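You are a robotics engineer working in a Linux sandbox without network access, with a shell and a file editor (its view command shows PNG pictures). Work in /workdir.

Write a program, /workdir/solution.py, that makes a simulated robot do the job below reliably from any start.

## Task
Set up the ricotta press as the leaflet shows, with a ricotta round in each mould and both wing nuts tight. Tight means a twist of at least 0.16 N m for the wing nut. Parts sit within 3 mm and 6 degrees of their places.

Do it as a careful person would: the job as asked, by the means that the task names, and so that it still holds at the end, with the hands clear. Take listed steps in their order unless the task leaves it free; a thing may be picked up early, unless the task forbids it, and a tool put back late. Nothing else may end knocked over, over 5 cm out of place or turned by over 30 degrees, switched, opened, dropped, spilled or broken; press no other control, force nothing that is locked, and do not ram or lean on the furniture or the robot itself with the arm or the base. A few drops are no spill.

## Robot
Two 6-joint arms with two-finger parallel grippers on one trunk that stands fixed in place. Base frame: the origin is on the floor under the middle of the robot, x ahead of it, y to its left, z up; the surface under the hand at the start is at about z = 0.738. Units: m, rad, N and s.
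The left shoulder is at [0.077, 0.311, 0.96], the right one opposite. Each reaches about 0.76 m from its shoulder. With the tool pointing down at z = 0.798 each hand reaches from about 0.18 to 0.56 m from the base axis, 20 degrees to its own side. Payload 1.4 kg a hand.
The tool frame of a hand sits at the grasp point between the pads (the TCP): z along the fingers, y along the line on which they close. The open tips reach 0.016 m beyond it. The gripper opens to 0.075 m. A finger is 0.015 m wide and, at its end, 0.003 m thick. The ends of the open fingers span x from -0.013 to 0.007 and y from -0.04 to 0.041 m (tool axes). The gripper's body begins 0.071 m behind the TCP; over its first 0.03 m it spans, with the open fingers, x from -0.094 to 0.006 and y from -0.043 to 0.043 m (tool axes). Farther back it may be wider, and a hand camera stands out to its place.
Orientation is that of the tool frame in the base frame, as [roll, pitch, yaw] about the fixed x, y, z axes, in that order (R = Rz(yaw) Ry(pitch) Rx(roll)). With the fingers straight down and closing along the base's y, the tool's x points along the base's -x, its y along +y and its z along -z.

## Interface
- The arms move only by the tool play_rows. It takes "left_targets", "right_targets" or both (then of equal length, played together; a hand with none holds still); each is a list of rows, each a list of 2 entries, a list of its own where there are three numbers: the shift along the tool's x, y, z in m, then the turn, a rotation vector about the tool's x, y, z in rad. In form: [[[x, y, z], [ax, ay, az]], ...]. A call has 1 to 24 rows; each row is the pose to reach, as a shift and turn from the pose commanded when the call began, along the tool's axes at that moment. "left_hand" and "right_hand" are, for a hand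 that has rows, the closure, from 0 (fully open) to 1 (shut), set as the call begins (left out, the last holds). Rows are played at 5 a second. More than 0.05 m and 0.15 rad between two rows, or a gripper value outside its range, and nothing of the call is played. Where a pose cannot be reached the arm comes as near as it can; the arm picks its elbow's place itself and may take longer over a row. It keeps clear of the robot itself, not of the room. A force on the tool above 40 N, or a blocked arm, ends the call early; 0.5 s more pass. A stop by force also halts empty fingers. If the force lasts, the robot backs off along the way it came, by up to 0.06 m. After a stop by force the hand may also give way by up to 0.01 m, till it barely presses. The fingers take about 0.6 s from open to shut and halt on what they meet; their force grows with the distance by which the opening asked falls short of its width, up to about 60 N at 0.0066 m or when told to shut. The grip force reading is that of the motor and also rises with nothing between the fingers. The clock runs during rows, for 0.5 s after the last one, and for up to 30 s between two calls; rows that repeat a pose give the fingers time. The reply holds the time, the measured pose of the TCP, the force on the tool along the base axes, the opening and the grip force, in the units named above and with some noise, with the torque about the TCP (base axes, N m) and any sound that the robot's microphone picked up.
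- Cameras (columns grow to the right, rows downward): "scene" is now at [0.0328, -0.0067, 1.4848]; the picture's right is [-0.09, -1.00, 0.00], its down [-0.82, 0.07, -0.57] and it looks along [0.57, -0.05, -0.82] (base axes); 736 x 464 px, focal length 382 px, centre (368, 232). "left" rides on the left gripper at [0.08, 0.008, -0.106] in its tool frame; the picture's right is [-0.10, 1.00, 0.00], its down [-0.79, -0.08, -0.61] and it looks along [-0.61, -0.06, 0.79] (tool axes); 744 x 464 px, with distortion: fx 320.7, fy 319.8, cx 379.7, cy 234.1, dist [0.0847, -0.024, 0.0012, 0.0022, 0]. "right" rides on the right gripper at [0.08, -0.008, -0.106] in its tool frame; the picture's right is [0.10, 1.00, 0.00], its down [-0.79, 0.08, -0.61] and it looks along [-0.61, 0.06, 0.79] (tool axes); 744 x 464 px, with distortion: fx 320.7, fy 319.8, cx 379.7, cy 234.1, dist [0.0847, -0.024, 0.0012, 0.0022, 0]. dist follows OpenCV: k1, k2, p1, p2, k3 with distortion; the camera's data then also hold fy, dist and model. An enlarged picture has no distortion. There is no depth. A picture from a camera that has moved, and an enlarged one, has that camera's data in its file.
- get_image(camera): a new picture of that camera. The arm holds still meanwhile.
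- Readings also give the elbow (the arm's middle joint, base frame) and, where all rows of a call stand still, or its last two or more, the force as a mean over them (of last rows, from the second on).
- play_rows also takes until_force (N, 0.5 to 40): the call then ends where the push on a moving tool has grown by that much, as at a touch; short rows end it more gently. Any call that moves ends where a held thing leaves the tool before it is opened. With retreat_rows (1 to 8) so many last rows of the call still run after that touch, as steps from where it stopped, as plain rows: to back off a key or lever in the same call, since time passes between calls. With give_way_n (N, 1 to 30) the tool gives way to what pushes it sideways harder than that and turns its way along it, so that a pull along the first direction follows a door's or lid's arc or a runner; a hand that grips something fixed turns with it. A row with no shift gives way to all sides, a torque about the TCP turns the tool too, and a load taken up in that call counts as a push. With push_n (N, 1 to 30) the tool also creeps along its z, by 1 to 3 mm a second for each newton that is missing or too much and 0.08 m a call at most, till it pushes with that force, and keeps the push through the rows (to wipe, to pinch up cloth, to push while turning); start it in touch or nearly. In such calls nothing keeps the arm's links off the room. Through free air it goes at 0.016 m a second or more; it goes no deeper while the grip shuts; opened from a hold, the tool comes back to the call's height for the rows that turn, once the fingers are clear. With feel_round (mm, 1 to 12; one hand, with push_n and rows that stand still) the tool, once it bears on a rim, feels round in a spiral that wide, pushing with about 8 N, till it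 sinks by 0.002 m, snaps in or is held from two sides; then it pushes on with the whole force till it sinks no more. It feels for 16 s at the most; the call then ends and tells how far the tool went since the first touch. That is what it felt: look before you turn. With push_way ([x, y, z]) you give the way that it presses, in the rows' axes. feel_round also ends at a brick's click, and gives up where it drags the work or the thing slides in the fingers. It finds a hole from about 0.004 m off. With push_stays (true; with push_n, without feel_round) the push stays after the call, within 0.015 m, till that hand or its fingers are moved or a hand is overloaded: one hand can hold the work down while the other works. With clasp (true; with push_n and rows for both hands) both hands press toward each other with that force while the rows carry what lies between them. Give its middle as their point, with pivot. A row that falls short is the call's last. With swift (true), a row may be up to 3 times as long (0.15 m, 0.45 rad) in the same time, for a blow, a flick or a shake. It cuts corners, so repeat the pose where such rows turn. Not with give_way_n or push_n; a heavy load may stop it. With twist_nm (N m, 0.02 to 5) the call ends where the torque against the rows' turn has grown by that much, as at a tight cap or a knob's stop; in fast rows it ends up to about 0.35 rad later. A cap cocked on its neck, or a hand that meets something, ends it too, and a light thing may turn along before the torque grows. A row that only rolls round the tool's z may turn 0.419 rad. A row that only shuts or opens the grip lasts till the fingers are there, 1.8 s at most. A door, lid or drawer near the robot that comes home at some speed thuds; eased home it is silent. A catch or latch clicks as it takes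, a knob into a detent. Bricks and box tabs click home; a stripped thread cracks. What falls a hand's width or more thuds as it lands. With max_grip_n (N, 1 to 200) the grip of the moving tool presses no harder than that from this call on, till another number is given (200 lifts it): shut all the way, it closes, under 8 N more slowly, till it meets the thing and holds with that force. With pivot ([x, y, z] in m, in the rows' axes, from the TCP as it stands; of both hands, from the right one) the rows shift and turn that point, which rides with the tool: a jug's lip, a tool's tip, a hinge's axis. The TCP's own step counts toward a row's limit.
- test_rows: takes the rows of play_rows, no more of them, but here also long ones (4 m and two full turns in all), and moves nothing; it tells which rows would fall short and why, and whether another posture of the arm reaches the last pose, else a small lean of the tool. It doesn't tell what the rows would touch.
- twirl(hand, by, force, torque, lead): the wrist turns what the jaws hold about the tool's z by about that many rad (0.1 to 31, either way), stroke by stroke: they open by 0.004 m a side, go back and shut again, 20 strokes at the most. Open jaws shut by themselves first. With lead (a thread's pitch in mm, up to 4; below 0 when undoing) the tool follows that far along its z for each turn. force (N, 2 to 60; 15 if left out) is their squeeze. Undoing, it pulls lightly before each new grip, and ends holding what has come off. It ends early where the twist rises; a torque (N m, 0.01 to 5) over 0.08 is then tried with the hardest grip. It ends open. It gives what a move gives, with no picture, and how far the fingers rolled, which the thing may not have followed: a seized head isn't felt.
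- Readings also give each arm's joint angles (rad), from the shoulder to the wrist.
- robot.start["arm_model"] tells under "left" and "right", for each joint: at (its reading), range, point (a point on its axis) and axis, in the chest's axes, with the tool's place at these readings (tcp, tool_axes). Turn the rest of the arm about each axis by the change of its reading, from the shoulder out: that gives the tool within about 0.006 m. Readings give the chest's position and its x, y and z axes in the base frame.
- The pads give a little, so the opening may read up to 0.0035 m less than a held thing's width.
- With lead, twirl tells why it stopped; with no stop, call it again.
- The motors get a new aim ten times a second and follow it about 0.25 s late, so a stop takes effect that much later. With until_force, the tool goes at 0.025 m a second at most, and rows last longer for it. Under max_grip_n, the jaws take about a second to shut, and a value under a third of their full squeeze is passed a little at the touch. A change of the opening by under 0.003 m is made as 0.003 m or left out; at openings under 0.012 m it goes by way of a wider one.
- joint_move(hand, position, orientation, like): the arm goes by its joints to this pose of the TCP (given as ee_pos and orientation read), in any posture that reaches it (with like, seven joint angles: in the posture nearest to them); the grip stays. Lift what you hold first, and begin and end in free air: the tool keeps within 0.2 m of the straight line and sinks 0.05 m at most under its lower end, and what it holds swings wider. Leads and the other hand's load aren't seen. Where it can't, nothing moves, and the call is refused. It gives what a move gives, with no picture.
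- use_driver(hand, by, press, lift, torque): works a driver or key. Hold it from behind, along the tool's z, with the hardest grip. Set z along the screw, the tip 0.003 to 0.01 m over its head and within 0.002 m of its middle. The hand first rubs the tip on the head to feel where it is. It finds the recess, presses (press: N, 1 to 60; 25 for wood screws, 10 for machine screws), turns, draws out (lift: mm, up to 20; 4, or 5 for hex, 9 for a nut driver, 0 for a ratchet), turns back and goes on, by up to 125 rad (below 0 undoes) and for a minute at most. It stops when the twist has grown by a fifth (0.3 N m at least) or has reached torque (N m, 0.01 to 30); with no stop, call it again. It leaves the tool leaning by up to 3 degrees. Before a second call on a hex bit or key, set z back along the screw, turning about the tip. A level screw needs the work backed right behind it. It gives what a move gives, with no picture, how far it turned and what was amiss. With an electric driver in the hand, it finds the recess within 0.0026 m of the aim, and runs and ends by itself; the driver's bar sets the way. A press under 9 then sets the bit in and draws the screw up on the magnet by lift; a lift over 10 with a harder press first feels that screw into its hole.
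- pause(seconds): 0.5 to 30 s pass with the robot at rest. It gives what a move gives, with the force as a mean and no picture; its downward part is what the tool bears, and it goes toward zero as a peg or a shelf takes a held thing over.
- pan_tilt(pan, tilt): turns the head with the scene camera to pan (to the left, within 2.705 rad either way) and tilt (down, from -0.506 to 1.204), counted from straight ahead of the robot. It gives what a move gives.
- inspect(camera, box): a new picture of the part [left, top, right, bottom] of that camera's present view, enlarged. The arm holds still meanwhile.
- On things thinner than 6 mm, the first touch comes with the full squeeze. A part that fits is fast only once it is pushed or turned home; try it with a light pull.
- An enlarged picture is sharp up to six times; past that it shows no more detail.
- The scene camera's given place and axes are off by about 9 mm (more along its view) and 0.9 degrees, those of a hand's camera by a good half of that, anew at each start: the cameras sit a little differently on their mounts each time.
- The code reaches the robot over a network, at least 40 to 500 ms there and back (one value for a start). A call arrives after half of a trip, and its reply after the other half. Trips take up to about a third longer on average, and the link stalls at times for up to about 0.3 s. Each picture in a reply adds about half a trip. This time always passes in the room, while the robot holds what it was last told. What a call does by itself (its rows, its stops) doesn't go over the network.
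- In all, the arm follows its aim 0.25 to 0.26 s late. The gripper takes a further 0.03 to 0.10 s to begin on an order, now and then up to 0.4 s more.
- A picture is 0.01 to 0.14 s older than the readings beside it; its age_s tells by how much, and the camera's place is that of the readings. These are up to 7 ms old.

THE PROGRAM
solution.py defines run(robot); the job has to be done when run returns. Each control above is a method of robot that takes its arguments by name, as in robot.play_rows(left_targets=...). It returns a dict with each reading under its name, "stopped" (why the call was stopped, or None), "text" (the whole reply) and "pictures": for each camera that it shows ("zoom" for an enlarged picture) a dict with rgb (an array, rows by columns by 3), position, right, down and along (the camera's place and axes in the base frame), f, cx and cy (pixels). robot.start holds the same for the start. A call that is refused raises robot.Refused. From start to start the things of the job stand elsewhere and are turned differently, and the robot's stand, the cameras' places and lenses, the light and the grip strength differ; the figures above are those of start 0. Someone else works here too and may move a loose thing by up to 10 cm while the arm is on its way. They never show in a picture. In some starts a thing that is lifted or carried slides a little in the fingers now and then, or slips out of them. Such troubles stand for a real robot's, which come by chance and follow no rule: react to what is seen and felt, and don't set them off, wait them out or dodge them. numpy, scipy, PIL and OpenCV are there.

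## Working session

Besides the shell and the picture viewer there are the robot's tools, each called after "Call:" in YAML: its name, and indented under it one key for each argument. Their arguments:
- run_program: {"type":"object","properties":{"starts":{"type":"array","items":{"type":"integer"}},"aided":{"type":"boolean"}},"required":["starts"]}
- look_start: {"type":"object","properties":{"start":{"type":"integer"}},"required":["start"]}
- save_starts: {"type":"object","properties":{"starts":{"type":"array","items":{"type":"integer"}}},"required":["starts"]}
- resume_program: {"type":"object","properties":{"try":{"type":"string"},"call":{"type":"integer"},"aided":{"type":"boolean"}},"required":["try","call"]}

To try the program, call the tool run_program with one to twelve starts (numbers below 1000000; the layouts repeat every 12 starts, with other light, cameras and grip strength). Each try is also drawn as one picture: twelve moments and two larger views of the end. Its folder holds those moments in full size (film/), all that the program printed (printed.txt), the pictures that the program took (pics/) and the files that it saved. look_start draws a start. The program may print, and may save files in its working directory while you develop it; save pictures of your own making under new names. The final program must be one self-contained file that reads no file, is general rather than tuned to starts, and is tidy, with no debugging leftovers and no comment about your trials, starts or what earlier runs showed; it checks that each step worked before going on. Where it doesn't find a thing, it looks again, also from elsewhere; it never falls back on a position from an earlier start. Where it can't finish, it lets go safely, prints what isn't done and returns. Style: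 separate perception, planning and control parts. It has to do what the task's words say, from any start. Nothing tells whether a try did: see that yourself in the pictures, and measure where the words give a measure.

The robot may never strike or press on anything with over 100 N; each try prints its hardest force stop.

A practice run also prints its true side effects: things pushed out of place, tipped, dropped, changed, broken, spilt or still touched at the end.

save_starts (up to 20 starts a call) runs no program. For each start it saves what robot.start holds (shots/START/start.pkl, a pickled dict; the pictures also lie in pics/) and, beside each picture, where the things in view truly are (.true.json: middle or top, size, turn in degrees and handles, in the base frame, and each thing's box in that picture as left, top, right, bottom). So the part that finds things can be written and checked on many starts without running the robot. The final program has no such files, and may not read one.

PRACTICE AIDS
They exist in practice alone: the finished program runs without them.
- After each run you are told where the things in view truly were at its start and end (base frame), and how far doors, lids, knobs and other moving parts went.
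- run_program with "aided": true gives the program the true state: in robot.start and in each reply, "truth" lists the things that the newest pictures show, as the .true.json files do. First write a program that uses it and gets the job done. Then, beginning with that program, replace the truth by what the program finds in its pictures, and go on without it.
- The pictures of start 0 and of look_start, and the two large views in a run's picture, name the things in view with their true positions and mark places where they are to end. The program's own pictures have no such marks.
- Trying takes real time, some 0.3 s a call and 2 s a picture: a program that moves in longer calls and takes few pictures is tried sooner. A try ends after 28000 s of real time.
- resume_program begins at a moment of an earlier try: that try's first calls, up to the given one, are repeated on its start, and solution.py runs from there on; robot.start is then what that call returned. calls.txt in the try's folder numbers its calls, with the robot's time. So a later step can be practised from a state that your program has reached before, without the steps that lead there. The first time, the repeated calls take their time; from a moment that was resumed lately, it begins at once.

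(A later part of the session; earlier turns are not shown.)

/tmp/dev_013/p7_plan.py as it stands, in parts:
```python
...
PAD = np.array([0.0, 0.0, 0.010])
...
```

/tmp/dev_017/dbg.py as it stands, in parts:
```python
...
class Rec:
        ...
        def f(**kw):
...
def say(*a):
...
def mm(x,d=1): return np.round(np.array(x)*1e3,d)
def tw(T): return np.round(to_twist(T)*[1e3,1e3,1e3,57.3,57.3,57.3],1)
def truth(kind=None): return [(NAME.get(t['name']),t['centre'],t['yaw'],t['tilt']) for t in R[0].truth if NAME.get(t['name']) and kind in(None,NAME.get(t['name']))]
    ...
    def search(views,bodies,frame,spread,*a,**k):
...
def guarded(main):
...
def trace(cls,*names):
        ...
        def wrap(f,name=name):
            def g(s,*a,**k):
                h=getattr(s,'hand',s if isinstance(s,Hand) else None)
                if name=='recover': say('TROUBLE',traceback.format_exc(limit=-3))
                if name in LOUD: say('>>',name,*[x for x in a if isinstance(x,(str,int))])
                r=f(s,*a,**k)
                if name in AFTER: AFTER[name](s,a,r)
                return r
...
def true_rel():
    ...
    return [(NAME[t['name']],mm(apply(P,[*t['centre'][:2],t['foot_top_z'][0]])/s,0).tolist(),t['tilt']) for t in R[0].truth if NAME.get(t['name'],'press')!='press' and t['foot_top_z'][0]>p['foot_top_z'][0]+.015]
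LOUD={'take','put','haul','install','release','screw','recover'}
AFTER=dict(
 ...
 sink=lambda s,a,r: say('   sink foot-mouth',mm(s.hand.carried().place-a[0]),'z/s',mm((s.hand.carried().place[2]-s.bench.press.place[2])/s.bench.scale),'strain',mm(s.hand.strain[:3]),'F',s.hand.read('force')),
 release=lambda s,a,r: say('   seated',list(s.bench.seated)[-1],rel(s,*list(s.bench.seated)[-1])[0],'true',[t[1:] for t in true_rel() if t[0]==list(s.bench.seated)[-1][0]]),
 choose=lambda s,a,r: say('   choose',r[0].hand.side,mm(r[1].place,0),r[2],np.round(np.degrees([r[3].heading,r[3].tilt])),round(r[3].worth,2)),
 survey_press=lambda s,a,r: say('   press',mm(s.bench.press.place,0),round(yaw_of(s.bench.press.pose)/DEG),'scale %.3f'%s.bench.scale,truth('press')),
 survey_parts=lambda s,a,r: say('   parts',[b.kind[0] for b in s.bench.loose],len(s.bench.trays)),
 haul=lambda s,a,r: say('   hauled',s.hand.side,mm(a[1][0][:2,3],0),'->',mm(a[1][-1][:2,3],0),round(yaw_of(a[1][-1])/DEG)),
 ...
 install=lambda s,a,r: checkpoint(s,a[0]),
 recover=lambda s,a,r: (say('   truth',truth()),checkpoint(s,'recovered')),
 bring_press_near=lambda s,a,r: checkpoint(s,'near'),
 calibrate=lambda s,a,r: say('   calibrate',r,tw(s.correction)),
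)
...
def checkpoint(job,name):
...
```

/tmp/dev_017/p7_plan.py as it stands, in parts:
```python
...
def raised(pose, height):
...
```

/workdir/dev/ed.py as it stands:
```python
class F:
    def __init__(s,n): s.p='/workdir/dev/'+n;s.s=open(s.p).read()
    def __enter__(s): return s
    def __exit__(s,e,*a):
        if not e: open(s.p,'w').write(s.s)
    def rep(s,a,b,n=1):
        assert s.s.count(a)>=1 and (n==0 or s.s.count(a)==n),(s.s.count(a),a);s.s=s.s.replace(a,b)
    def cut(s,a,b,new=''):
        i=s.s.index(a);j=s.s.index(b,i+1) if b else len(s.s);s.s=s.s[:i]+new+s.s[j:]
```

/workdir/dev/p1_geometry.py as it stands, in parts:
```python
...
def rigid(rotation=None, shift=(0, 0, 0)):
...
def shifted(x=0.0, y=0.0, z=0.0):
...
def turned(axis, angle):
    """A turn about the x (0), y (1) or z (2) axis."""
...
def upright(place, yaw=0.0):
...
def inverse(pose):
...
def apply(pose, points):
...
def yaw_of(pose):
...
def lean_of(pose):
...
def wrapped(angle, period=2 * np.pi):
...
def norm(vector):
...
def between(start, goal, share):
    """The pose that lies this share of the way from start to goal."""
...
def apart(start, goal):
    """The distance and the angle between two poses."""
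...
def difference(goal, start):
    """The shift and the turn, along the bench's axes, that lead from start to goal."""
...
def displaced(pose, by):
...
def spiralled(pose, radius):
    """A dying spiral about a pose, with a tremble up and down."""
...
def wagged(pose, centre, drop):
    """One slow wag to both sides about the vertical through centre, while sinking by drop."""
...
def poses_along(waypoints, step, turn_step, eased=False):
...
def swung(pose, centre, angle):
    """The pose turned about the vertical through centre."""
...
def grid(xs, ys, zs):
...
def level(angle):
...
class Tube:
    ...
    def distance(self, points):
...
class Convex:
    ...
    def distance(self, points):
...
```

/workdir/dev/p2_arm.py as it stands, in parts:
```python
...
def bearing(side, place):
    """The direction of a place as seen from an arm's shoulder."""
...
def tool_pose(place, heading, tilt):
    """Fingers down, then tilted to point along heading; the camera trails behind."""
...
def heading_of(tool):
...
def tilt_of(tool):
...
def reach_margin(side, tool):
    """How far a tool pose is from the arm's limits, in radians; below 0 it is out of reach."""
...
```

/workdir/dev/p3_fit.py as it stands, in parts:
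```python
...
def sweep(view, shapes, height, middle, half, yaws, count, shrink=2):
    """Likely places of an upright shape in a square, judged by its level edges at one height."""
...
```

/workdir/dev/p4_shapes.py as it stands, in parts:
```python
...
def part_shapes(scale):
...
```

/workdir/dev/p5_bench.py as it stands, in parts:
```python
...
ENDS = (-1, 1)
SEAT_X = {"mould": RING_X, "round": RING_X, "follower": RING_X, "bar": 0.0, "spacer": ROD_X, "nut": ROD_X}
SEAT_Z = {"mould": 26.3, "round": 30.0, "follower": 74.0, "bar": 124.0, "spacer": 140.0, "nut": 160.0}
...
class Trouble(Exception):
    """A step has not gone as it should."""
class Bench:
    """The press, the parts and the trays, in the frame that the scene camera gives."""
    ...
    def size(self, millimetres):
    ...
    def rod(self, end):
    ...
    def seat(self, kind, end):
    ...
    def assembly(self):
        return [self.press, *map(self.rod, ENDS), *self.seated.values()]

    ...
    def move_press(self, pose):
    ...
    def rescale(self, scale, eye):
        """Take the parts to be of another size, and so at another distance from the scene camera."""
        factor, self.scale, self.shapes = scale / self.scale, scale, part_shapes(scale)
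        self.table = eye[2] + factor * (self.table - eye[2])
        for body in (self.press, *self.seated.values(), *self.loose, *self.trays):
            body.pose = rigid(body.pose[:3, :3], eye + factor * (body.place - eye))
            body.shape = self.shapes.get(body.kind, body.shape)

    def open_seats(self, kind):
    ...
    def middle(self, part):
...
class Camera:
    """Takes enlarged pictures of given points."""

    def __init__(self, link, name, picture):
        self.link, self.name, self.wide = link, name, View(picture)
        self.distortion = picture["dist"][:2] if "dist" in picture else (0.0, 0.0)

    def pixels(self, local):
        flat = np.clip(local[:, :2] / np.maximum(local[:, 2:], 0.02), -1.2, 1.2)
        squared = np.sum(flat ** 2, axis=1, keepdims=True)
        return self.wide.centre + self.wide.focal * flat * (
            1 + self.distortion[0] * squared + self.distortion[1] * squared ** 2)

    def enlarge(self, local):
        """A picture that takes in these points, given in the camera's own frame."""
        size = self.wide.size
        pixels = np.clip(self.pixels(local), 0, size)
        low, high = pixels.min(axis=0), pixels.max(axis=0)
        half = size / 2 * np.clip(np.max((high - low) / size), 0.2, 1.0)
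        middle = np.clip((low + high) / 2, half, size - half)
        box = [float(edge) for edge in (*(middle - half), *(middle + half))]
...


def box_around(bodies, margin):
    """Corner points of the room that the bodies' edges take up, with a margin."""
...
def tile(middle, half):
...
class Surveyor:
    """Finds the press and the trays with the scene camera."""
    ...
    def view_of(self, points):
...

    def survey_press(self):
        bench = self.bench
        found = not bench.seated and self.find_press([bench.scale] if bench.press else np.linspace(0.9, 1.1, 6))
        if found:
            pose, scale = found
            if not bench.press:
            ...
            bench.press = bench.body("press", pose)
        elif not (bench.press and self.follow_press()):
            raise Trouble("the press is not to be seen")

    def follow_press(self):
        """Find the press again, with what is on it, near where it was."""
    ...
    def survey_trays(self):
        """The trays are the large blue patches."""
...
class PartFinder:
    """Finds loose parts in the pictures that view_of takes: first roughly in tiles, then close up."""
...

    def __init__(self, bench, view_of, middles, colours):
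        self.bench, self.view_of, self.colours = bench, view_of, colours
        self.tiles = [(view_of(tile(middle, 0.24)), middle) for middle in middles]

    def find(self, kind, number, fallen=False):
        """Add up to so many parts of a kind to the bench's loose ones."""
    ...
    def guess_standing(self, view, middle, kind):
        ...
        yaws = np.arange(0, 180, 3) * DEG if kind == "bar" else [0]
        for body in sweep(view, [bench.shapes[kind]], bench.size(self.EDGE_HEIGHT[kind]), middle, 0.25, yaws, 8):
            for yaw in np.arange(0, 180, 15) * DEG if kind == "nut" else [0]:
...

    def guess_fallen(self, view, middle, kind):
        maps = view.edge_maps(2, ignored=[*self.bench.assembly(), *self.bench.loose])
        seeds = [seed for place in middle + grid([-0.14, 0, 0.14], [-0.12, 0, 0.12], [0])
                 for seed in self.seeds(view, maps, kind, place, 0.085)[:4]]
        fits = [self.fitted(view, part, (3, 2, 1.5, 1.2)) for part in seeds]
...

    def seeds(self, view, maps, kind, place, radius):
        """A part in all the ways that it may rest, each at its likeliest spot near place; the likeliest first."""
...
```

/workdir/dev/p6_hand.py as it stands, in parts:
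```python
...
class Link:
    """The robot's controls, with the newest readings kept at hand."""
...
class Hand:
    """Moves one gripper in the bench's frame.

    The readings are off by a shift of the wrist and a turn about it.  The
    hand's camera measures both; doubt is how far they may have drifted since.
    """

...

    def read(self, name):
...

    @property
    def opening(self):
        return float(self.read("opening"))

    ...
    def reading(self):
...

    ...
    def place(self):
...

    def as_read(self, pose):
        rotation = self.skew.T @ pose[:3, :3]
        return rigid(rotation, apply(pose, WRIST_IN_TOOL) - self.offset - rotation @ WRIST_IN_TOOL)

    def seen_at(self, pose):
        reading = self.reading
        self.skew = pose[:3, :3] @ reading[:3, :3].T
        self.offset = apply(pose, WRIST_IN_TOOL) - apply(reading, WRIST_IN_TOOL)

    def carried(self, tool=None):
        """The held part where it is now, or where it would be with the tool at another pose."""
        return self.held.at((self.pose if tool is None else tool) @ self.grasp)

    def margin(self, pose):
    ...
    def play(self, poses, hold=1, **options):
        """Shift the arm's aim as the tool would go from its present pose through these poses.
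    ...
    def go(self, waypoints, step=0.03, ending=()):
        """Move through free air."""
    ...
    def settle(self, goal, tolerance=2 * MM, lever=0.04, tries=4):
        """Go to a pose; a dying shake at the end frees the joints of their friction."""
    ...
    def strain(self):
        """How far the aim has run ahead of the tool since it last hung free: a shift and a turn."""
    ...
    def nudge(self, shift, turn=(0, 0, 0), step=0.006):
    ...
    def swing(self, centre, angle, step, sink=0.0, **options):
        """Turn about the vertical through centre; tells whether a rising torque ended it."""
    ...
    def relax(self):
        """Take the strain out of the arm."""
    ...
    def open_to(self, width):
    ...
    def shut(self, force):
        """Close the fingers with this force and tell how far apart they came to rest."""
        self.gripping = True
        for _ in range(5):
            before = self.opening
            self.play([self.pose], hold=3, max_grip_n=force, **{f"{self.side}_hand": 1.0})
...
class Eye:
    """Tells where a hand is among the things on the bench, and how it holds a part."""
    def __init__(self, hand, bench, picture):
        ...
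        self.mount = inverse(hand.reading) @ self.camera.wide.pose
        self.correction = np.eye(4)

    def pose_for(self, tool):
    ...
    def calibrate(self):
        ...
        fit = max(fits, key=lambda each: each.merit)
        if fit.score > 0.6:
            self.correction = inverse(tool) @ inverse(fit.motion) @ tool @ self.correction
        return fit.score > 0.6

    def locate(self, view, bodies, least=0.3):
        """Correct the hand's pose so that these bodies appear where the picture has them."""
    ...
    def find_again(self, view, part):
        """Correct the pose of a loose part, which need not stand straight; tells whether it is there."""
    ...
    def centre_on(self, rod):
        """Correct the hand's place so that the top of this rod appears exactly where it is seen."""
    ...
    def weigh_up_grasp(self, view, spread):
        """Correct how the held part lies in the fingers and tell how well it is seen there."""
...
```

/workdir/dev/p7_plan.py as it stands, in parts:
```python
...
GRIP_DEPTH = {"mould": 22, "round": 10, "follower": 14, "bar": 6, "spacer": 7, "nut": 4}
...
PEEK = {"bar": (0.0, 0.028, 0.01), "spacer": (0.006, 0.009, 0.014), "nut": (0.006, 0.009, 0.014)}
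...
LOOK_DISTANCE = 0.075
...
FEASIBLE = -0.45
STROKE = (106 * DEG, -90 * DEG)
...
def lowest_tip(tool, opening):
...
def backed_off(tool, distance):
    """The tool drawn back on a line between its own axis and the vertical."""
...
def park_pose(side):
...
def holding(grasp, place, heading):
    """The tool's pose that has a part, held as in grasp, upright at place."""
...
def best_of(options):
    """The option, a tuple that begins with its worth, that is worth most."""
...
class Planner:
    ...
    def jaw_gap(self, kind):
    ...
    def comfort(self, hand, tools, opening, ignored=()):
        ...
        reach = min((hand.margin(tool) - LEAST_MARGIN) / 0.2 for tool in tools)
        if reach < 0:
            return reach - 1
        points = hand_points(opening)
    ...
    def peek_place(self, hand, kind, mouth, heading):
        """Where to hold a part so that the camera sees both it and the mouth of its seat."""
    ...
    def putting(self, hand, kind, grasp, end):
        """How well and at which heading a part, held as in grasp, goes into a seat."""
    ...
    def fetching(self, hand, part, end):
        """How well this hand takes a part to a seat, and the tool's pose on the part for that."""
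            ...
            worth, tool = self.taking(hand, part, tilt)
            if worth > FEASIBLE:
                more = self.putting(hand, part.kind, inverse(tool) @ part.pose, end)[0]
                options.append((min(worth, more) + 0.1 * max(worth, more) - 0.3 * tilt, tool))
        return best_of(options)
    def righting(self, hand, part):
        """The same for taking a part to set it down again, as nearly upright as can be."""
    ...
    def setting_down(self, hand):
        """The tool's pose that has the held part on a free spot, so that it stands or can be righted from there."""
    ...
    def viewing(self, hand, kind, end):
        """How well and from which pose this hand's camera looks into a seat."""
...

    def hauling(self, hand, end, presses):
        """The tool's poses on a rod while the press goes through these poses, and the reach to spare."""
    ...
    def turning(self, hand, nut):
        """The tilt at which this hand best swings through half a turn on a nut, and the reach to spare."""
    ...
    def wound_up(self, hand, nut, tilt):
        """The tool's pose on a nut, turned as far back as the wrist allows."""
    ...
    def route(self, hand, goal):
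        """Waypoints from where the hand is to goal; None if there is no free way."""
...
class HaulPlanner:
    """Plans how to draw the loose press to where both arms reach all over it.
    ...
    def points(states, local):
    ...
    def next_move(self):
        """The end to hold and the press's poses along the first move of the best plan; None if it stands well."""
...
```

```bash
cd /workdir/dev; python3 - <<'E'
from ed import F
with F('p6_hand.py') as f:
    f.cut('    @property\n    def pose(self):','    @property\n    def place(self):','''    def plane_of(self, wrist):
        return turned(2, bearing(self.side, wrist))[:3, :3]

    @property
    def pose(self):
        wrist = apply(self.reading, WRIST_IN_TOOL)
        plane = self.plane_of(wrist)
        return rigid(plane @ self.skew @ plane.T @ self.reading[:3, :3], wrist + self.offset) @ shifted(*-WRIST_IN_TOOL)

''')
    f.cut('    def as_read(self, pose):','    def carried(','''    def as_read(self, pose):
        wrist = apply(pose, WRIST_IN_TOOL) - self.offset
        plane = self.plane_of(wrist)
        return rigid(plane @ self.skew.T @ plane.T @ pose[:3, :3], wrist) @ shifted(*-WRIST_IN_TOOL)

    def seen_at(self, pose):
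        wrist = apply(self.reading, WRIST_IN_TOOL)
        plane = self.plane_of(wrist)
        self.skew = plane.T @ pose[:3, :3] @ self.reading[:3, :3].T @ plane
        self.offset = apply(pose, WRIST_IN_TOOL) - wrist

''')
    f.rep('''    The readings are off by a shift of the wrist and a turn about it.  The
    hand's camera measures both; doubt is how far they may have drifted since.''','''    The readings are off by a shift of the wrist and by a turn about it that
    swings along with the arm's plane.  The hand's camera measures both; doubt
    is how far they may have drifted since.''')
    f.rep('''        for _ in range(5):
            before = self.opening''','''        for _ in range(10):
            before = self.opening''')
    f.rep('''        self.correction = np.eye(4)
''','''        self.correction, self.calibrated = np.eye(4), False
''')
    f.rep('''        if fit.score > 0.6:
            self.correction = inverse(tool) @ inverse(fit.motion) @ tool @ self.correction
        return fit.score > 0.6
''','''        if fit.score > 0.6:
            self.correction, self.calibrated = inverse(tool) @ inverse(fit.motion) @ tool @ self.correction, True
''')
with F('p7_plan.py') as f:
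    f.rep('''        if reach < 0:
            return reach - 1''','''        if reach < -0.25:
            return reach - 1''')
    f.rep('''            if worth > FEASIBLE:
                more = self.putting(hand, part.kind, inverse(tool) @ part.pose, end)[0]
                options''','''            more = self.putting(hand, part.kind, inverse(tool) @ part.pose, end)[0] if worth > FEASIBLE else worth
            if more > FEASIBLE:
                options''')
with F('p5_bench.py') as f:
    f.rep('''        return [self.press, *map(self.rod, ENDS), *self.seated.values()]''','''        return [self.press, *map(self.rod, ENDS), *self.seated.values()] if self.press else []''')
E
cat > p8_skills.py <<'E'

# ----------------------------------------------------------------------------
# Control: what one arm does with the help of its camera
# ----------------------------------------------------------------------------
GRIP_FORCE = {"mould": 14, "round": 4, "follower": 25, "bar": 45, "spacer": 25, "nut": 40, "rod": 60}
PAD_GIVE = 0.9 * MM
NUT_START = 8.0
SNUG_TWIST, FIRM_TWIST, FULL_TWIST = 0.12, 0.22, 0.3


class Worker:
    """One arm with its camera."""

    def __init__(self, link, side, bench, planner):
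        self.bench, self.planner = bench, planner
        self.hand = Hand(link, side)
        self.eye = Eye(self.hand, bench, link.robot.start["pictures"][side])

    # Getting about

    def way_to(self, goal):
        """Waypoints to goal; a hand that is hemmed in first edges up and towards its shoulder."""
        hand = self.hand
        for attempt in range(4):
            way = self.planner.route(hand, goal)
            if way:
                return way
            hand.nudge(0.02 * UP - 0.01 * attempt * level(bearing(hand.side, hand.place)))
        raise Trouble(f"there is no free way for the {hand.side} arm")

    def follow(self, way):
        self.hand.go(way, 0.025 if self.hand.held else 0.032)

    def travel(self, goal):
        self.follow(self.way_to(goal))
        self.hand.settle(goal, tries=1)

    def approach_press(self, goal):
        """Travel to a pose at the press, with a look at it before the room gets tight and one on arrival."""
        way = self.way_to(goal)
        if len(way) > 1 and apart(self.hand.pose, goal)[0] > 0.08:
            self.follow(way[:-1])
            self.sight_press()
            way = self.way_to(goal)
        self.follow(way)
        self.hand.settle(goal, tries=1)
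        self.sight_press()

    def park(self):
        goal = park_pose(self.hand.side)
        if apart(self.hand.pose, goal)[0] > 0.04:
            self.follow(self.way_to(goal))

    def break_off(self):
        """Get clear after trouble, keeping hold of a part that is still in the fingers."""
        hand = self.hand
        hand.relax()
        if hand.held:
            width = hand.shut(GRIP_FORCE[hand.held.kind])
            to_rod = min(self.bench.rod(end).distance(apply(hand.pose, [PAD]))[0] for end in ENDS)
            if width < (0.01 if to_rod < 0.01 else 1.5 * MM):
                hand.held = None
        if hand.held:
            self.withdraw(0.0)
        elif hand.gripping:
            hand.open_to(hand.opening + 0.025)
        hand.doubt = np.maximum(hand.doubt, [0.012, 2 * DEG])
        self.park()

    # Looking

    def calibrate(self):
        """Look at the open fingers, against one background or another."""
        for turn in (0, 0.5, -0.5):
            if not self.eye.calibrated and not self.hand.held:
                self.hand.open_to(FULL_OPENING)
                self.travel(park_pose(self.hand.side) @ turned(2, turn))
                self.eye.calibrate()

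    def sight_press(self):
        """Find where the hand is from the press with all that is on it."""
        assembly = self.bench.assembly()
        if not self.eye.locate(self.eye.view_of(box_around(assembly, 0.01 + 2 * self.hand.doubt[0])), assembly):
            raise Trouble("the press is not where it was")

    def sight(self, part):
        """Find a loose part from where the hand is, among its neighbours."""
        hand, eye, bench = self.hand, self.eye, self.bench
        group = [body for body in [*bench.loose, *bench.assembly()] if norm(body.place - part.place) < 0.14]
        view = eye.view_of(box_around([part], 0.03 + 2 * hand.doubt[0]))
        if not eye.locate(view, group, least=0.25) or not eye.find_again(view, part):
            raise Trouble(f"the {part.kind} is not where it was")

    def check_grasp(self, spread, also=()):
        """See how the held part lies in the fingers, in a view that also takes in some more points."""
        view = self.eye.view_of(np.vstack([box_around([self.hand.carried()], 3 * spread), *also]))
        if self.eye.weigh_up_grasp(view, spread) < 0.3:
            raise Trouble(f"the {self.hand.held.kind} is not seen in the fingers")
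        return view

    def sight_seat(self, end):
        """Look closely at the held part and the seat under it."""
        hand, eye, bench, kind = self.hand, self.eye, self.bench, self.hand.held.kind
        rods = [bench.rod(each) for each in ENDS]
        around = bench.mouth(kind, end) + grid([-1, 1], [-1, 1], [-1, 0]) * (bench.size(WIDTH[kind]) / 2 + 0.012)
        view = self.check_grasp(1.5 * MM, box_around(rods, 0.012) if kind == "bar" else around)
        if not eye.locate(view, bench.assembly()):
            raise Trouble("the press is not where it was")
        if kind in PEEK:
            eye.centre_on(min(rods, key=lambda rod: norm(rod.place - hand.place)))

    def judge(self, part, end):
        """See whether a part sits in its seat, and note it as seated or loose; tells whether it is there at all."""
        self.bench.seated.pop((part.kind, end), None)
        verdict = self.eye.judge_seat(part)
        if verdict == "seated":
            self.bench.seated[part.kind, end] = part
        elif verdict == "askew":
            self.bench.loose.append(part)
        return verdict != "absent"

    def as_seated(self, kind, end):
        return self.bench.body(kind, raised(self.bench.seat(kind, end), self.bench.size(NUT_START) * (kind == "nut")))

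    def review(self, kind, end):
        """Look whether a missing part has ended up in this seat."""
        self.hand.open_to(self.planner.jaw_gap(kind))
        self.approach_press(self.planner.viewing(self.hand, kind, end)[1])
        self.judge(self.as_seated(kind, end), end)

    # Taking

    def close_in(self, goal):
        """Cover the last stretch to a grip without a shake."""
        hand = self.hand
        hand.go([between(hand.pose, goal, 1 - 0.004 / max(apart(hand.pose, goal)[0], 0.004))], 0.008)
        for _ in range(2):
            if apart(hand.pose, goal)[0] > MM:
                hand.go([goal], 0.004)

    def take(self, part, tool):
        """Grip a loose part with the tool at this pose; tells the width between the fingers."""
        hand, bench, grip = self.hand, self.bench, inverse(part.pose) @ tool
        hand.open_to(self.planner.jaw_gap(part.kind))
        self.travel(backed_off(tool, LOOK_DISTANCE))
        self.sight(part)
        hand.settle(backed_off(part.pose @ grip, GRIP_DEPTH[part.kind] * MM + 0.02))
        self.sight(part)
        self.close_in(part.pose @ grip)
        grasp = inverse(hand.pose) @ part.pose
        width = hand.shut(GRIP_FORCE[part.kind]) + PAD_GIVE
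        if abs(width - bench.size(WIDTH[part.kind])) > 1.5 * MM + (0.02 + 2 * bench.scale_doubt) * width:
            raise Trouble(f"the fingers did not close on the {part.kind}")
        bench.loose.remove(part)
        hand.held, hand.grasp = part, shifted(y=-grasp[1, 3]) @ grasp
        return width

    def withdraw(self, least):
        """Raise the held part by so much at least, and clear of a seat that it stands in."""
        hand, bench, part = self.hand, self.bench, self.hand.carried()
        mouths = [bench.mouth(part.kind, end) for end in bench.open_seats(part.kind)]
        rises = [mouth[2] + 0.014 - part.points[:, 2].min() for mouth in mouths
                 if norm((mouth - bench.middle(part))[:2]) < 0.03]
        hand.go([raised(hand.pose, max([least, *rises]))], 0.008)

    def lift(self):
        self.withdraw(0.03)
        self.check_grasp(2.5 * MM)

    # Putting

    def tool_for(self, place, heading=None):
        """The tool's pose that has the held part upright at place."""
        hand = self.hand
        tool = holding(hand.grasp, place, heading_of(hand.pose) if heading is None else heading)
        if hand.held.kind == "bar":
            tool = swung(tool, place, wrapped(yaw_of(self.bench.press.pose) - yaw_of(tool @ hand.grasp), np.pi))
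        return tool

    def put(self, end):
        """Bring the held part into its seat and let go of it."""
        hand, bench, kind = self.hand, self.bench, self.hand.held.kind

        def peek():
            return self.tool_for(self.planner.peek_place(hand, kind, bench.mouth(kind, end), heading), heading)

        heading = self.planner.putting(hand, kind, hand.grasp, end)[1]
        self.approach_press(raised(peek(), 0.008))
        for _ in range(4):
            hand.settle(peek())
            self.sight_seat(end)
            mouth = bench.mouth(kind, end)
            above = self.tool_for(mouth + 0.008 * UP)
            if hand.margin(above) < 0:
                raise Trouble(f"the {kind} lies too askew in the fingers")
            hand.settle(above, 0.8 * MM, lever=0.15 if kind == "bar" else 0.04)
            if self.lower_into(end, mouth):
                return self.release(end)
            hand.relax()
            self.withdraw(0.0)
            self.check_grasp(2.5 * MM)
        raise Trouble(f"the {kind} does not go into its seat")

    def lower_into(self, end, mouth):
        """Lower the held part, and work it loose where it sticks; tells whether it got home."""
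        hand, kind = self.hand, self.hand.held.kind
        home = self.bench.seat(kind, end)[2, 3] + (0.006 if kind == "bar" else 0.004)
        lowest = home - 0.016
        if kind == "round":
            lowest = mouth[2] + 0.003 - (lowest_tip(hand.pose, hand.opening) - hand.carried().place[2])
            home = lowest + 0.004
        elif kind == "nut":
            home = mouth[2] - 0.0035
        heights = [np.inf] * 2
        while True:
            self.sink(mouth, lowest)
            foot = hand.carried().place
            if foot[2] < home or foot[2] > heights[-2] - 0.002:
                return foot[2] < home and norm((foot - mouth)[:2]) < 0.007
            hand.nudge(max(-0.006 - hand.strain[2], 0) * UP)
            hand.play(spiralled(hand.pose, 0.007 if foot[2] > heights[-1] - 0.002 else 0.005))
            heights.append(foot[2])

    def sink(self, mouth, lowest):
        """Steer the held part down to the mouth, then let it slide on until it bears on something.

        The bar is wagged on its way, since its far end may catch without being felt.
        """
        hand, follows = self.hand, True
        for _ in range(30):
            foot = hand.carried().place[2]
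            if foot < lowest + 0.5 * MM or hand.strain[2] < (-0.012 if follows else -0.008):
                break
            step = min(2.5 * MM if abs(foot - mouth[2]) < 0.01 else 0.005, foot - lowest + 0.5 * MM)
            if foot > mouth[2] + MM:
                hand.go([self.tool_for([*mouth[:2], foot - step])], 0.004)
            elif hand.held.kind == "bar" and foot < mouth[2] - MM:
                hand.play(wagged(hand.pose, hand.place - 0.13 * level(heading_of(hand.pose)), min(step, 0.004)))
            else:
                hand.nudge(-step * UP, step=0.003)
            follows = foot - hand.carried().place[2] > 0.4 * step

    def let_go(self):
        hand, kind = self.hand, self.hand.held.kind
        hand.relax()
        hand.open_to(max(self.planner.jaw_gap(kind), hand.opening + 0.008))
        hand.held = None
        hand.go([backed_off(hand.pose, GRIP_DEPTH[kind] * MM + 0.025)], 0.012)

    def release(self, end):
        """Let go of the held part and see how it sits in its seat."""
        kind = self.hand.held.kind
        part = self.as_seated(kind, end)
        if kind == "nut":
            part.pose = upright(part.place, yaw_of(self.hand.carried().pose))
        self.let_go()
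        self.bench.seated[kind, end] = part
        try:
            self.sight_press()
        finally:
            del self.bench.seated[kind, end]
        if not self.judge(part, end):
            raise Trouble(f"the {kind} is not seen in its seat")

    def set_down(self):
        """Lower the held part onto a free spot until it bears there, and let go of it."""
        hand = self.hand
        if hand.held:
            tool = self.planner.setting_down(hand)
            self.travel(raised(tool, 0.03))
            for _ in range(20):
                if hand.strain[2] > -0.009 and hand.place[2] > tool[2, 3] - 0.015:
                    hand.nudge(-0.004 * UP, step=0.003)
            self.let_go()

    # Screwing

    def screw(self, end):
        """Run a nut down its rod in half turns and tighten it; tells the twist reached."""
        hand, nut = self.hand, self.bench.seated["nut", end]
        tilt, frictions, snug = self.planner.turning(hand, nut)[0], [], False

        def tool():
            return self.planner.wound_up(hand, nut, tilt)

        hand.open_to(FULL_OPENING)
        self.approach_press(raised(tool(), 0.03))
        hand.settle(raised(tool(), 0.004))
        for number in range(24):
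            self.sight_nut(end, 30 if number else 90)
            if apart(hand.pose, tool())[1] > 0.5:
                hand.swing(nut.place, self.swing_to(heading_of(tool())), 0.14)
            if apart(hand.pose, tool())[0] > 2 * MM or apart(hand.pose, tool())[1] > 3 * DEG:
                hand.settle(tool())
            if abs(hand.shut(GRIP_FORCE["nut"]) + PAD_GIVE - self.bench.size(WIDTH["nut"])) > 3 * MM:
                raise Trouble("the fingers did not close on the nut")
            start, stroke = heading_of(hand.pose), self.swing_to(bearing(hand.side, nut.place) + STROKE[1])
            twist = self.tighten(nut, stroke, np.median(frictions or [0.08])) if snug else 0
            if not snug:
                snug = hand.swing(nut.place, stroke, 0.13, sink=1.5 * MM, twist_nm=SNUG_TWIST)
                frictions += [] if snug else [hand.read("moment")[2]]
            elif twist < SNUG_TWIST:
                snug = False
            turn = -self.swing_to(start)
            nut.pose = raised(swung(nut.pose, nut.place, turn + 15 * DEG * snug), 0.2 * MM * turn)
            hand.relax()
            hand.open_to(FULL_OPENING)
            if twist >= FIRM_TWIST:
                self.sight_nut(end, 60)
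                if nut.place[2] < self.bench.seat("nut", end)[2, 3] + 3 * MM:
                    hand.go([raised(hand.pose, 0.03)], 0.012)
                    return twist
            hand.swing(nut.place, self.swing_to(heading_of(tool())), 0.28, swift=True)
        raise Trouble("the nut does not come tight")

    def swing_to(self, heading):
        """The turn about the vertical from the hand's heading to this one, by the way that the wrist allows."""
        ahead = bearing(self.hand.side, self.hand.place)
        return wrapped(heading - ahead) - wrapped(heading_of(self.hand.pose) - ahead)

    def sight_nut(self, end, degrees):
        """See where the nut is on its rod and how its wings stand, within so many degrees of what is expected."""
        bench, nut = self.bench, self.bench.seated["nut", end]
        view = self.eye.view_of(box_around([nut], 0.02))
        if not self.eye.locate(view, [nut, bench.seated["spacer", end], bench.seated["bar", 0]]):
            raise Trouble("the press is not where it was")
        fit = search([view], [nut], nut.pose, [0.3 * MM, 0.3 * MM, MM, 0.002, 0.002, 0.6 * degrees * DEG],
                     [body for body in bench.assembly() if body is not nut], np.arange(-degrees, degrees + 1, 10) * DEG)
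        if fit.score < 0.3:
            raise Trouble("the nut is not to be seen on its rod")
        pose = fit.motion @ nut.pose
        nut.pose = upright([*nut.place[:2], pose[2, 3]], yaw_of(pose))

    def tighten(self, nut, stroke, friction):
        """Turn on in small steps until the twist is full or has been firm for a long way; tells the twist."""
        twists, turn = [0.0], 0.0
        while turn > stroke:
            step = (-1 if max(twists) > 0.16 or turn < -32 * DEG and twists[-1] > SNUG_TWIST else -4) * DEG
            self.hand.swing(nut.place, step, 0.1, hold=3)
            twists.append(self.hand.read("moment")[2] - friction)
            turn += step
            if twists[-1] >= FULL_TWIST or sum(twist >= FIRM_TWIST for twist in twists) >= 40:
                return max(twists)
        return min(twists[-3:])

    # Hauling

    def haul(self, end, presses):
        """Take the press by a rod and draw it through these poses."""
        hand, bench = self.hand, self.bench
        tools = self.planner.hauling(hand, end, presses)[0]
        hand.open_to(0.055)
        self.travel(backed_off(tools[0], 0.09))
        self.sight_press()
        hand.settle(backed_off(tools[0], 0.06), 3 * MM)
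        self.close_in(tools[0])
        if not 0.004 < hand.shut(GRIP_FORCE["rod"]) < 0.011:
            raise Trouble("the fingers did not close on the rod")
        foot = hand.place[2]
        while hand.place[2] < foot + 0.004 and hand.strain[2] < 0.04:
            hand.nudge(0.008 * UP)
        start = hand.pose
        path = [displaced(start, difference(tool, tools[0])) for tool in tools]
        hand.play(poses_along(path, 0.008, 0.05))
        for _ in range(2):
            miss = (path[-1][:3, 3] - hand.place) * [1, 1, 0]
            if norm(miss) > 0.004 and norm(hand.strain[:2]) < 0.04:
                hand.nudge(miss * min(1.0, 0.02 / norm(miss)))
        hand.nudge(-hand.strain[2] * UP)
        hand.relax()
        hand.open_to(0.055)
        bench.move_press(presses[-1])
        hand.go([backed_off(hand.pose, 0.075)], 0.015)
E
cat > p9_job.py <<'E'

# ----------------------------------------------------------------------------
# The job
# ----------------------------------------------------------------------------
ORDER = ("mould", "round", "follower", "bar", "spacer", "nut")
HEAD_POSES = ((0.0, 1.0), (0.3, 0.9), (-0.3, 0.9))
ATTEMPTS = 12


class Job:
    """Puts the parts on the press in the leaflet's order and tightens the nuts."""

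    def __init__(self, robot):
        self.link, self.bench = Link(robot), Bench()
        self.planner = Planner(self.bench)
        self.workers = [Worker(self.link, side, self.bench, self.planner) for side in SIDES]
        self.surveyor, self.colours, self.twists = None, {}, {}
        self.tries_with_grasp = 0

    def holder(self):
        return next((worker for worker in self.workers if worker.hand.held), None)

    def missing(self, kind):
        holder = self.holder()
        return self.bench.missing(kind) - (holder is not None and holder.hand.held.kind == kind)

    def clear_for(self, worker):
        for other in self.workers:
            if other is not worker:
                other.park()

    def survey(self):
        """With the hands out of the way, find the press, the trays and the loose parts afresh."""
        self.clear_for(None)
        for pan, tilt in HEAD_POSES:
            if not self.bench.press:
                self.surveyor = Surveyor(self.link, self.bench, pan, tilt)
            if self.surveyor.survey_press():
                break
        else:
            raise Trouble("the press is not to be seen")
        self.surveyor.survey_trays()
        self.bench.loose, finder = [], self.finder()
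        for kind in finder.EDGE_HEIGHT:
            finder.find(kind, self.missing(kind))

    def finder(self):
        middles = [np.array([0.49, y, self.bench.table + TRAY_FLOOR]) for y in (0.36, 0.0, -0.36)]
        return PartFinder(self.bench, self.surveyor.view_of, middles, 0.24, self.colours)

    def hunt(self, kind):
        """Look for missing parts: in their seats, lying about, and from the sides of the press."""
        for end in self.bench.open_seats(kind):
            worth, worker = best_of((self.planner.viewing(each.hand, kind, end)[0], each) for each in self.workers)
            if self.missing(kind) and worth > FEASIBLE:
                self.clear_for(worker)
                worker.review(kind, end)
        if self.missing(kind):
            self.clear_for(None)
            self.finder().find(kind, self.missing(kind), fallen=True)
        for worker in self.workers:
            if self.missing(kind):
                pose, middles = self.planner.lookout(worker.hand)
                self.clear_for(worker)
                worker.hand.open_to(FULL_OPENING)
                worker.approach_press(pose)
                PartFinder(self.bench, worker.eye.view_of, middles, 0.1, {}).find(kind, self.missing(kind), fallen=True)

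    def bring_press_near(self):
        """Draw the press to where both arms reach it."""
        for moves in range(7):
            move = HaulPlanner(self.bench).next_move()
            if move is None:
                break
            worker = max(self.workers, key=lambda each: self.planner.hauling(each.hand, *move)[1])
            self.clear_for(worker)
            worker.haul(*move)
            worker.park()
            if not self.surveyor.survey_press():
                raise Trouble("the press is not to be seen")
        if moves:
            self.survey()

    def choose(self, kind):
        """The part and the seat to go on with, so that the next part has a good way too; and who grips it how."""
        parts = [body for body in self.bench.loose if body.kind == kind]
        parts = list(filter(self.bench.is_on_press, parts)) or parts
        if not parts:
            raise Trouble(f"no {kind} is to be seen")
        options = {(part, end): best_of((*self.planner.fetching(each.hand, part, end), each) for each in self.workers)
                   for part in parts for end in self.bench.open_seats(kind)}

        def merit(pair):
            worths = [options[other][0] for other in options
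                      if other == pair or (other[0] is not pair[0] and other[1] != pair[1])]
            return min(worths) + 0.01 * max(worths), -options[pair][0]

        part, end = max(options, key=merit)
        _, tool, worker = options[part, end]
        if tool is None:
            _, tool, worker = best_of((*self.planner.righting(each.hand, part), each) for each in self.workers)
        if tool is None:
            raise Trouble(f"a {kind} lies where it cannot be gripped")
        return part, end, worker, tool

    def fetch(self, kind):
        """Pick up a part of this kind; tells the seat that it is meant for."""
        part, end, worker, tool = self.choose(kind)
        self.clear_for(worker)
        width, self.tries_with_grasp = worker.take(part, tool), 0
        if kind == "mould" and self.bench.scale_doubt > 0.01:
            self.rescale(width / (WIDTH[kind] * MM), worker.hand)
        worker.lift()
        return end

    def rescale(self, scale, hand):
        """Take the parts' size from the width of a gripped one."""
        eye, factor = self.surveyor.eye, scale / self.bench.scale
        self.bench.rescale(scale, eye)
        hand.held.shape = self.bench.shapes[hand.held.kind]
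        for worker in self.workers:
            worker.hand.offset += (factor - 1) * (hand.place - eye)
            worker.hand.doubt = np.maximum(worker.hand.doubt, [0.005, DEG])

    def install(self, kind):
        """Bring one part into its seat, or else set it down so that it can be gripped better."""
        if not self.holder() and self.missing(kind):
            self.hunt(kind)
        if self.bench.open_seats(kind):
            meant = None if self.holder() else self.fetch(kind)
            worker = self.holder()
            worths = {end: self.planner.putting(worker.hand, kind, worker.hand.grasp, end)[0]
                      for end in self.bench.open_seats(kind)}
            end = meant if worths.get(meant, -9) > FEASIBLE else max(worths, key=worths.get)
            self.tries_with_grasp += 1
            if worths[end] > FEASIBLE and self.tries_with_grasp <= 2:
                worker.put(end)
            else:
                worker.set_down()
                self.survey()

    def tighten(self, end):
        nut = self.bench.seated["nut", end]
        worker = max(self.workers, key=lambda each: self.planner.turning(each.hand, nut)[1])
        self.clear_for(worker)
        self.twists[end] = worker.screw(end)

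    def get_ready(self):
        for worker in self.workers:
            worker.break_off()
        for worker in self.workers:
            worker.calibrate()
        self.survey()
        if self.bench.open_seats("bar") and not self.holder():
            self.bring_press_near()

    def work(self):
        for kind in ORDER:
            for _ in range(8):
                if self.bench.open_seats(kind):
                    self.install(kind)
            if self.bench.open_seats(kind):
                raise Trouble(f"a {kind} will not sit in its seat")
        for end in ENDS:
            if end not in self.twists:
                self.tighten(end)

    def stand_down(self):
        """Set down what is held and get the hands clear."""
        for worker in self.workers:
            for step in (worker.break_off, worker.set_down, worker.park):
                try:
                    step()
                except Trouble as trouble:
                    print(f"Trouble while standing down: {trouble}.")

    def report(self):
        undone = [f"{len(self.bench.open_seats(kind))} x {kind} not in place"
                  for kind in ORDER if self.bench.open_seats(kind)]
        if len(self.twists) < len(ENDS):
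            print("Not done: " + ", ".join([*undone, f"{len(ENDS) - len(self.twists)} x nut not tight."]))
        else:
            print("Done: the press is set up; twists on the nuts {:.2f} and {:.2f} N m.".format(*self.twists.values()))

    def run(self):
        try:
            for _ in range(ATTEMPTS):
                try:
                    self.get_ready()
                    return self.work()
                except Trouble as trouble:
                    print(f"Trouble: {trouble}.")
        finally:
            self.stand_down()
            self.report()
E
python3 - <<'E'
from ed import F
with F('p5_bench.py') as f:
    f.rep('''    def survey_press(self):
        bench = self.bench
''','''    def survey_press(self):
        """Find the press; tells whether it is seen."""
        bench = self.bench
''')
    f.rep('''        elif not (bench.press and self.follow_press()):
            raise Trouble("the press is not to be seen")
''','''        return bool(found or bench.press and self.follow_press())
''')
    f.rep('''    def __init__(self, bench, view_of, middles, colours):
        self.bench, self.view_of, self.colours = bench, view_of, colours
        self.tiles = [(view_of(tile(middle, 0.24)), middle) for middle in middles]''','''    def __init__(self, bench, view_of, middles, half, colours):
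        self.bench, self.view_of, self.half, self.colours = bench, view_of, half, colours
        self.tiles = [(view_of(tile(middle, half)), middle) for middle in middles]''')
    f.rep('''        for body in sweep(view, [bench.shapes[kind]], bench.size(self.EDGE_HEIGHT[kind]), middle, 0.25, yaws, 8):''',
    '''        height = bench.size(self.EDGE_HEIGHT[kind])
        for body in sweep(view, [bench.shapes[kind]], height, middle, self.half + 0.01, yaws, 8):''')
    f.rep('''        seeds = [seed for place in middle + grid([-0.14, 0, 0.14], [-0.12, 0, 0.12], [0])
                 for seed in self.seeds(view, maps, kind, place, 0.085)[:4]]''','''        seeds = [seed for place in middle + self.half * grid([-0.58, 0, 0.58], [-0.5, 0, 0.5], [0])
                 for seed in self.seeds(view, maps, kind, place, 0.36 * self.half)[:4]]''')
    f.rep('''        factor, self.scale, self.shapes = scale / self.scale, scale, part_shapes(scale)
        self.table = eye[2] + factor * (self.table - eye[2])
''','''        factor, self.scale, self.shapes = scale / self.scale, scale, part_shapes(scale)
        self.table, self.scale_doubt = eye[2] + factor * (self.table - eye[2]), 0.005
        self.free_spots = [eye + factor * (spot - eye) for spot in self.free_spots]
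''')
with F('p7_plan.py') as f:
    f.rep('''    def hauling(self, hand, end, presses):''','''    def lookout(self, hand):
        """A pose from which this hand's camera sees behind and beside the press, and the places to look at."""
        press, side = self.bench.press.place, SIDES[hand.side]
        pose = tool_pose([0.42, 0.2 * side + press[1], press[2] + 0.25], -65 * DEG * side, 0.0)
        return pose, press + np.array([[0.12, 0.09 * side, 0], [0.12, -0.04 * side, 0], [0.0, 0.14 * side, 0]])

    def hauling(self, hand, end, presses):''')
with F('dbg.py') as f:
    f.cut(" choose=lambda"," survey_press=",""" choose=lambda s,a,r: say('   choose',r[2].hand.side,mm(r[0].place,0),'lean',round(lean_of(r[0].pose)/DEG),'end',r[1],np.round(np.degrees([heading_of(r[3]),tilt_of(r[3])]))),
 judge_seat=lambda s,a,r: say('   judge',a[0].kind,r,mm((inverse(s.bench.press.pose)@a[0].pose)[:3,3]/s.bench.scale),round(lean_of(a[0].pose)/DEG),'true',[t[1:] for t in true_rel() if t[0]==a[0].kind]),
""")
    f.cut(" release=lambda"," choose=")
    f.cut(" survey_parts="," haul=",""" survey=lambda s,a,r: say('   parts',[b.kind[0]+('' if lean_of(b.pose)<.01 else '%d'%(lean_of(b.pose)/DEG)) for b in s.bench.loose],len(s.bench.trays),len(s.bench.free_spots)),
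 hunt=lambda s,a,r: say('   hunted',a[0],[(mm(b.place,0),round(lean_of(b.pose)/DEG)) for b in s.bench.loose if b.kind==a[0]],truth(a[0])),
""")
    f.rep("survey_press=lambda s,a,r: say(","survey_press=lambda s,a,r: r and say(")
    f.cut(" recover=lambda"," calibrate=",""" get_ready=lambda s,a,r: (say('   truth',truth()),checkpoint(s,'ready')),
""")
    f.rep("calibrate=lambda s,a,r: say('   calibrate',r,tw(s.correction))","calibrate=lambda s,a,r: isinstance(s,Eye) and say('   calibrate',s.calibrated,tw(s.correction))")
    f.rep("                if name=='recover': say('TROUBLE',traceback.format_exc(limit=-3))\n","")
    f.rep("                r=f(s,*a,**k)\n","""                try: r=f(s,*a,**k)
                except Trouble as t:
                    if name in('work','get_ready'): say('TROUBLE',t,[x.name for x in traceback.extract_tb(t.__traceback__) if x.name!='g']);checkpoint(s,'trouble')
                    raise
""")
    f.rep("LOUD={'take','put','haul','install','release','screw','recover'}","LOUD={'take','put','haul','install','release','screw','work','hunt','review','set_down','stand_down','approach_press'}")
E
cat > build.py <<'E'
import glob
HEAD='''"""Sets up the ricotta press and tightens its wing nuts.

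The order is the leaflet's: moulds, ricotta rounds, followers, pressing bar,
spacers, wing nuts.  Perception fits outlines of the parts to the edges in the
pictures; planning picks grasps and free ways; control carries them out by
sight and touch.  Each step is checked, and after trouble the robot gets clear,
looks at the bench afresh and goes on from what it finds.
"""
'''
TAIL='''

def run(robot):
    Job(robot).run()
'''
parts=[open(f).read().strip('\n') for f in sorted(glob.glob('/workdir/dev/p[0-9]_*.py'))]
import sys
open(sys.argv[1] if sys.argv[1:] else '/workdir/solution.py','w').write(HEAD+'\n\n\n'.join(parts)+'\n'+TAIL)
E
cat > stub.py <<'E'
import sys; sys.path.insert(0,'/workdir/dev')
from dbg import *
def run(robot): guarded(main)(robot)
def main(robot):
    job=Job(robot);job.run()
    job.surveyor.view_of(box_around(job.bench.assembly(),.02));say('END',job.twists,true_rel())
E
cp stub.py ../solution.py; python3 build.py /tmp/sol.py; python3 -m pyflakes /tmp/sol.py; python3 -c "
import dbg
from core import *
b=Bench();b.press=b.body('press',upright([.39,0,.74],np.pi/2))
class H: side='left'
for s in SIDES:
  H.side=s;p,m=Planner(b).lookout(H);print(reach_margin(s,p))
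"; wc /tmp/sol.py
```

```text
0.03198176044516288
0.03198176044516288
  2205  12424 106907 /tmp/sol.py
python3.13: No module named pyflakes
```

```bash
cd /workdir/dev; sed -i 's/tool_pose(\[0.42, 0.2 \* side + press\[1\], press\[2\] + 0.25\], -65 \* DEG \* side, 0.0)/tool_pose([0.4, 0.2 * side, press[2] + 0.24], -65 * DEG * side, 0.0)/' p7_plan.py; python3 -c "
import dbg
from core import *
b=Bench();b.press=b.body('press',upright([.39,0,.75],np.pi/2))
class H: side='left'
for s in SIDES:
  H.side=s;p,m=Planner(b).lookout(H);print(reach_margin(s,p))
"
```

```text
0.07593907719541626
0.07593907719541626
```

Call:
run_program:
  starts: [135]
  aided: true

```text
start 135: the program ran to its end; ended at 7296 s after 4010 calls; force stops 0; side effects: none; picture: runs/024_start135/film.png
truly, at the start (base frame, m): press base middle [0.453, 0.01, 0.836], turned 71.0 degrees; cheese mould middle [0.581, 0.341, 0.778], turned -103.0 degrees; ricotta round middle [0.491, 0.362, 0.77], turned -103.0 degrees; wooden follower middle [0.401, 0.382, 0.773], turned -103.0 degrees; rod spacer middle [0.474, -0.283, 0.757], turned -102.0 degrees; cheese mould middle [0.562, 0.254, 0.778], turned -103.0 degrees; ricotta round middle [0.471, 0.274, 0.77], turned -103.0 degrees; wooden follower middle [0.381, 0.295, 0.773], turned -103.0 degrees; pressing bar middle [0.451, -0.214, 0.755], turned -12.0 degrees; wing nut middle [0.401, -0.267, 0.758], turned -102.0 degrees; wing nut middle [0.333, -0.252, 0.758], turned -102.0 degrees; press bar tray middle [0.444, -0.247, 0.748], turned -102.0 degrees; curd tray middle [0.481, 0.318, 0.748], turned -103.0 degrees
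truly, at the end (base frame, m): press base middle [0.382, 0.017, 0.836], turned 92.0 degrees; cheese mould middle [0.376, -0.026, 0.802], turned 152.0 degrees; ricotta round middle [0.371, 0.061, 0.798], turned -156.0 degrees; wooden follower middle [0.374, 0.06, 0.848], turned -159.0 degrees; rod spacer middle [0.378, -0.089, 0.903], turned -73.0 degrees; cheese mould middle [0.373, 0.06, 0.802], turned -159.0 degrees; wooden follower middle [0.377, -0.027, 0.848], turned -162.0 degrees; rod spacer middle [0.371, 0.124, 0.903], turned -73.0 degrees; pressing bar middle [0.374, 0.018, 0.883], turned 92.0 degrees; wing nut middle [0.378, -0.09, 0.926], turned 50.0 degrees; wing nut middle [0.37, 0.124, 0.926], turned 78.0 degrees; curd tray middle [0.481, 0.318, 0.748], turned -103.0 degrees; press bar tray middle [0.444, -0.247, 0.748], turned -102.0 degrees
Trouble: the nut does not come tight.
Trouble: the press is not where it was.
Trouble: the nut does not come tight.
Trouble: the nut does not come tight.
Trouble: the nut does not come tight.
Trouble: the nut does not come tight.
Trouble: the nut does not come tight.
Trouble: the nut does not come tight.
Trouble: the nut does not come tight.
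Trouble: the nut does not come tight.
Trouble: the nut does not come tight.
Trouble: the nut does not come tight.
Not done: 1 x nut not tight.
```

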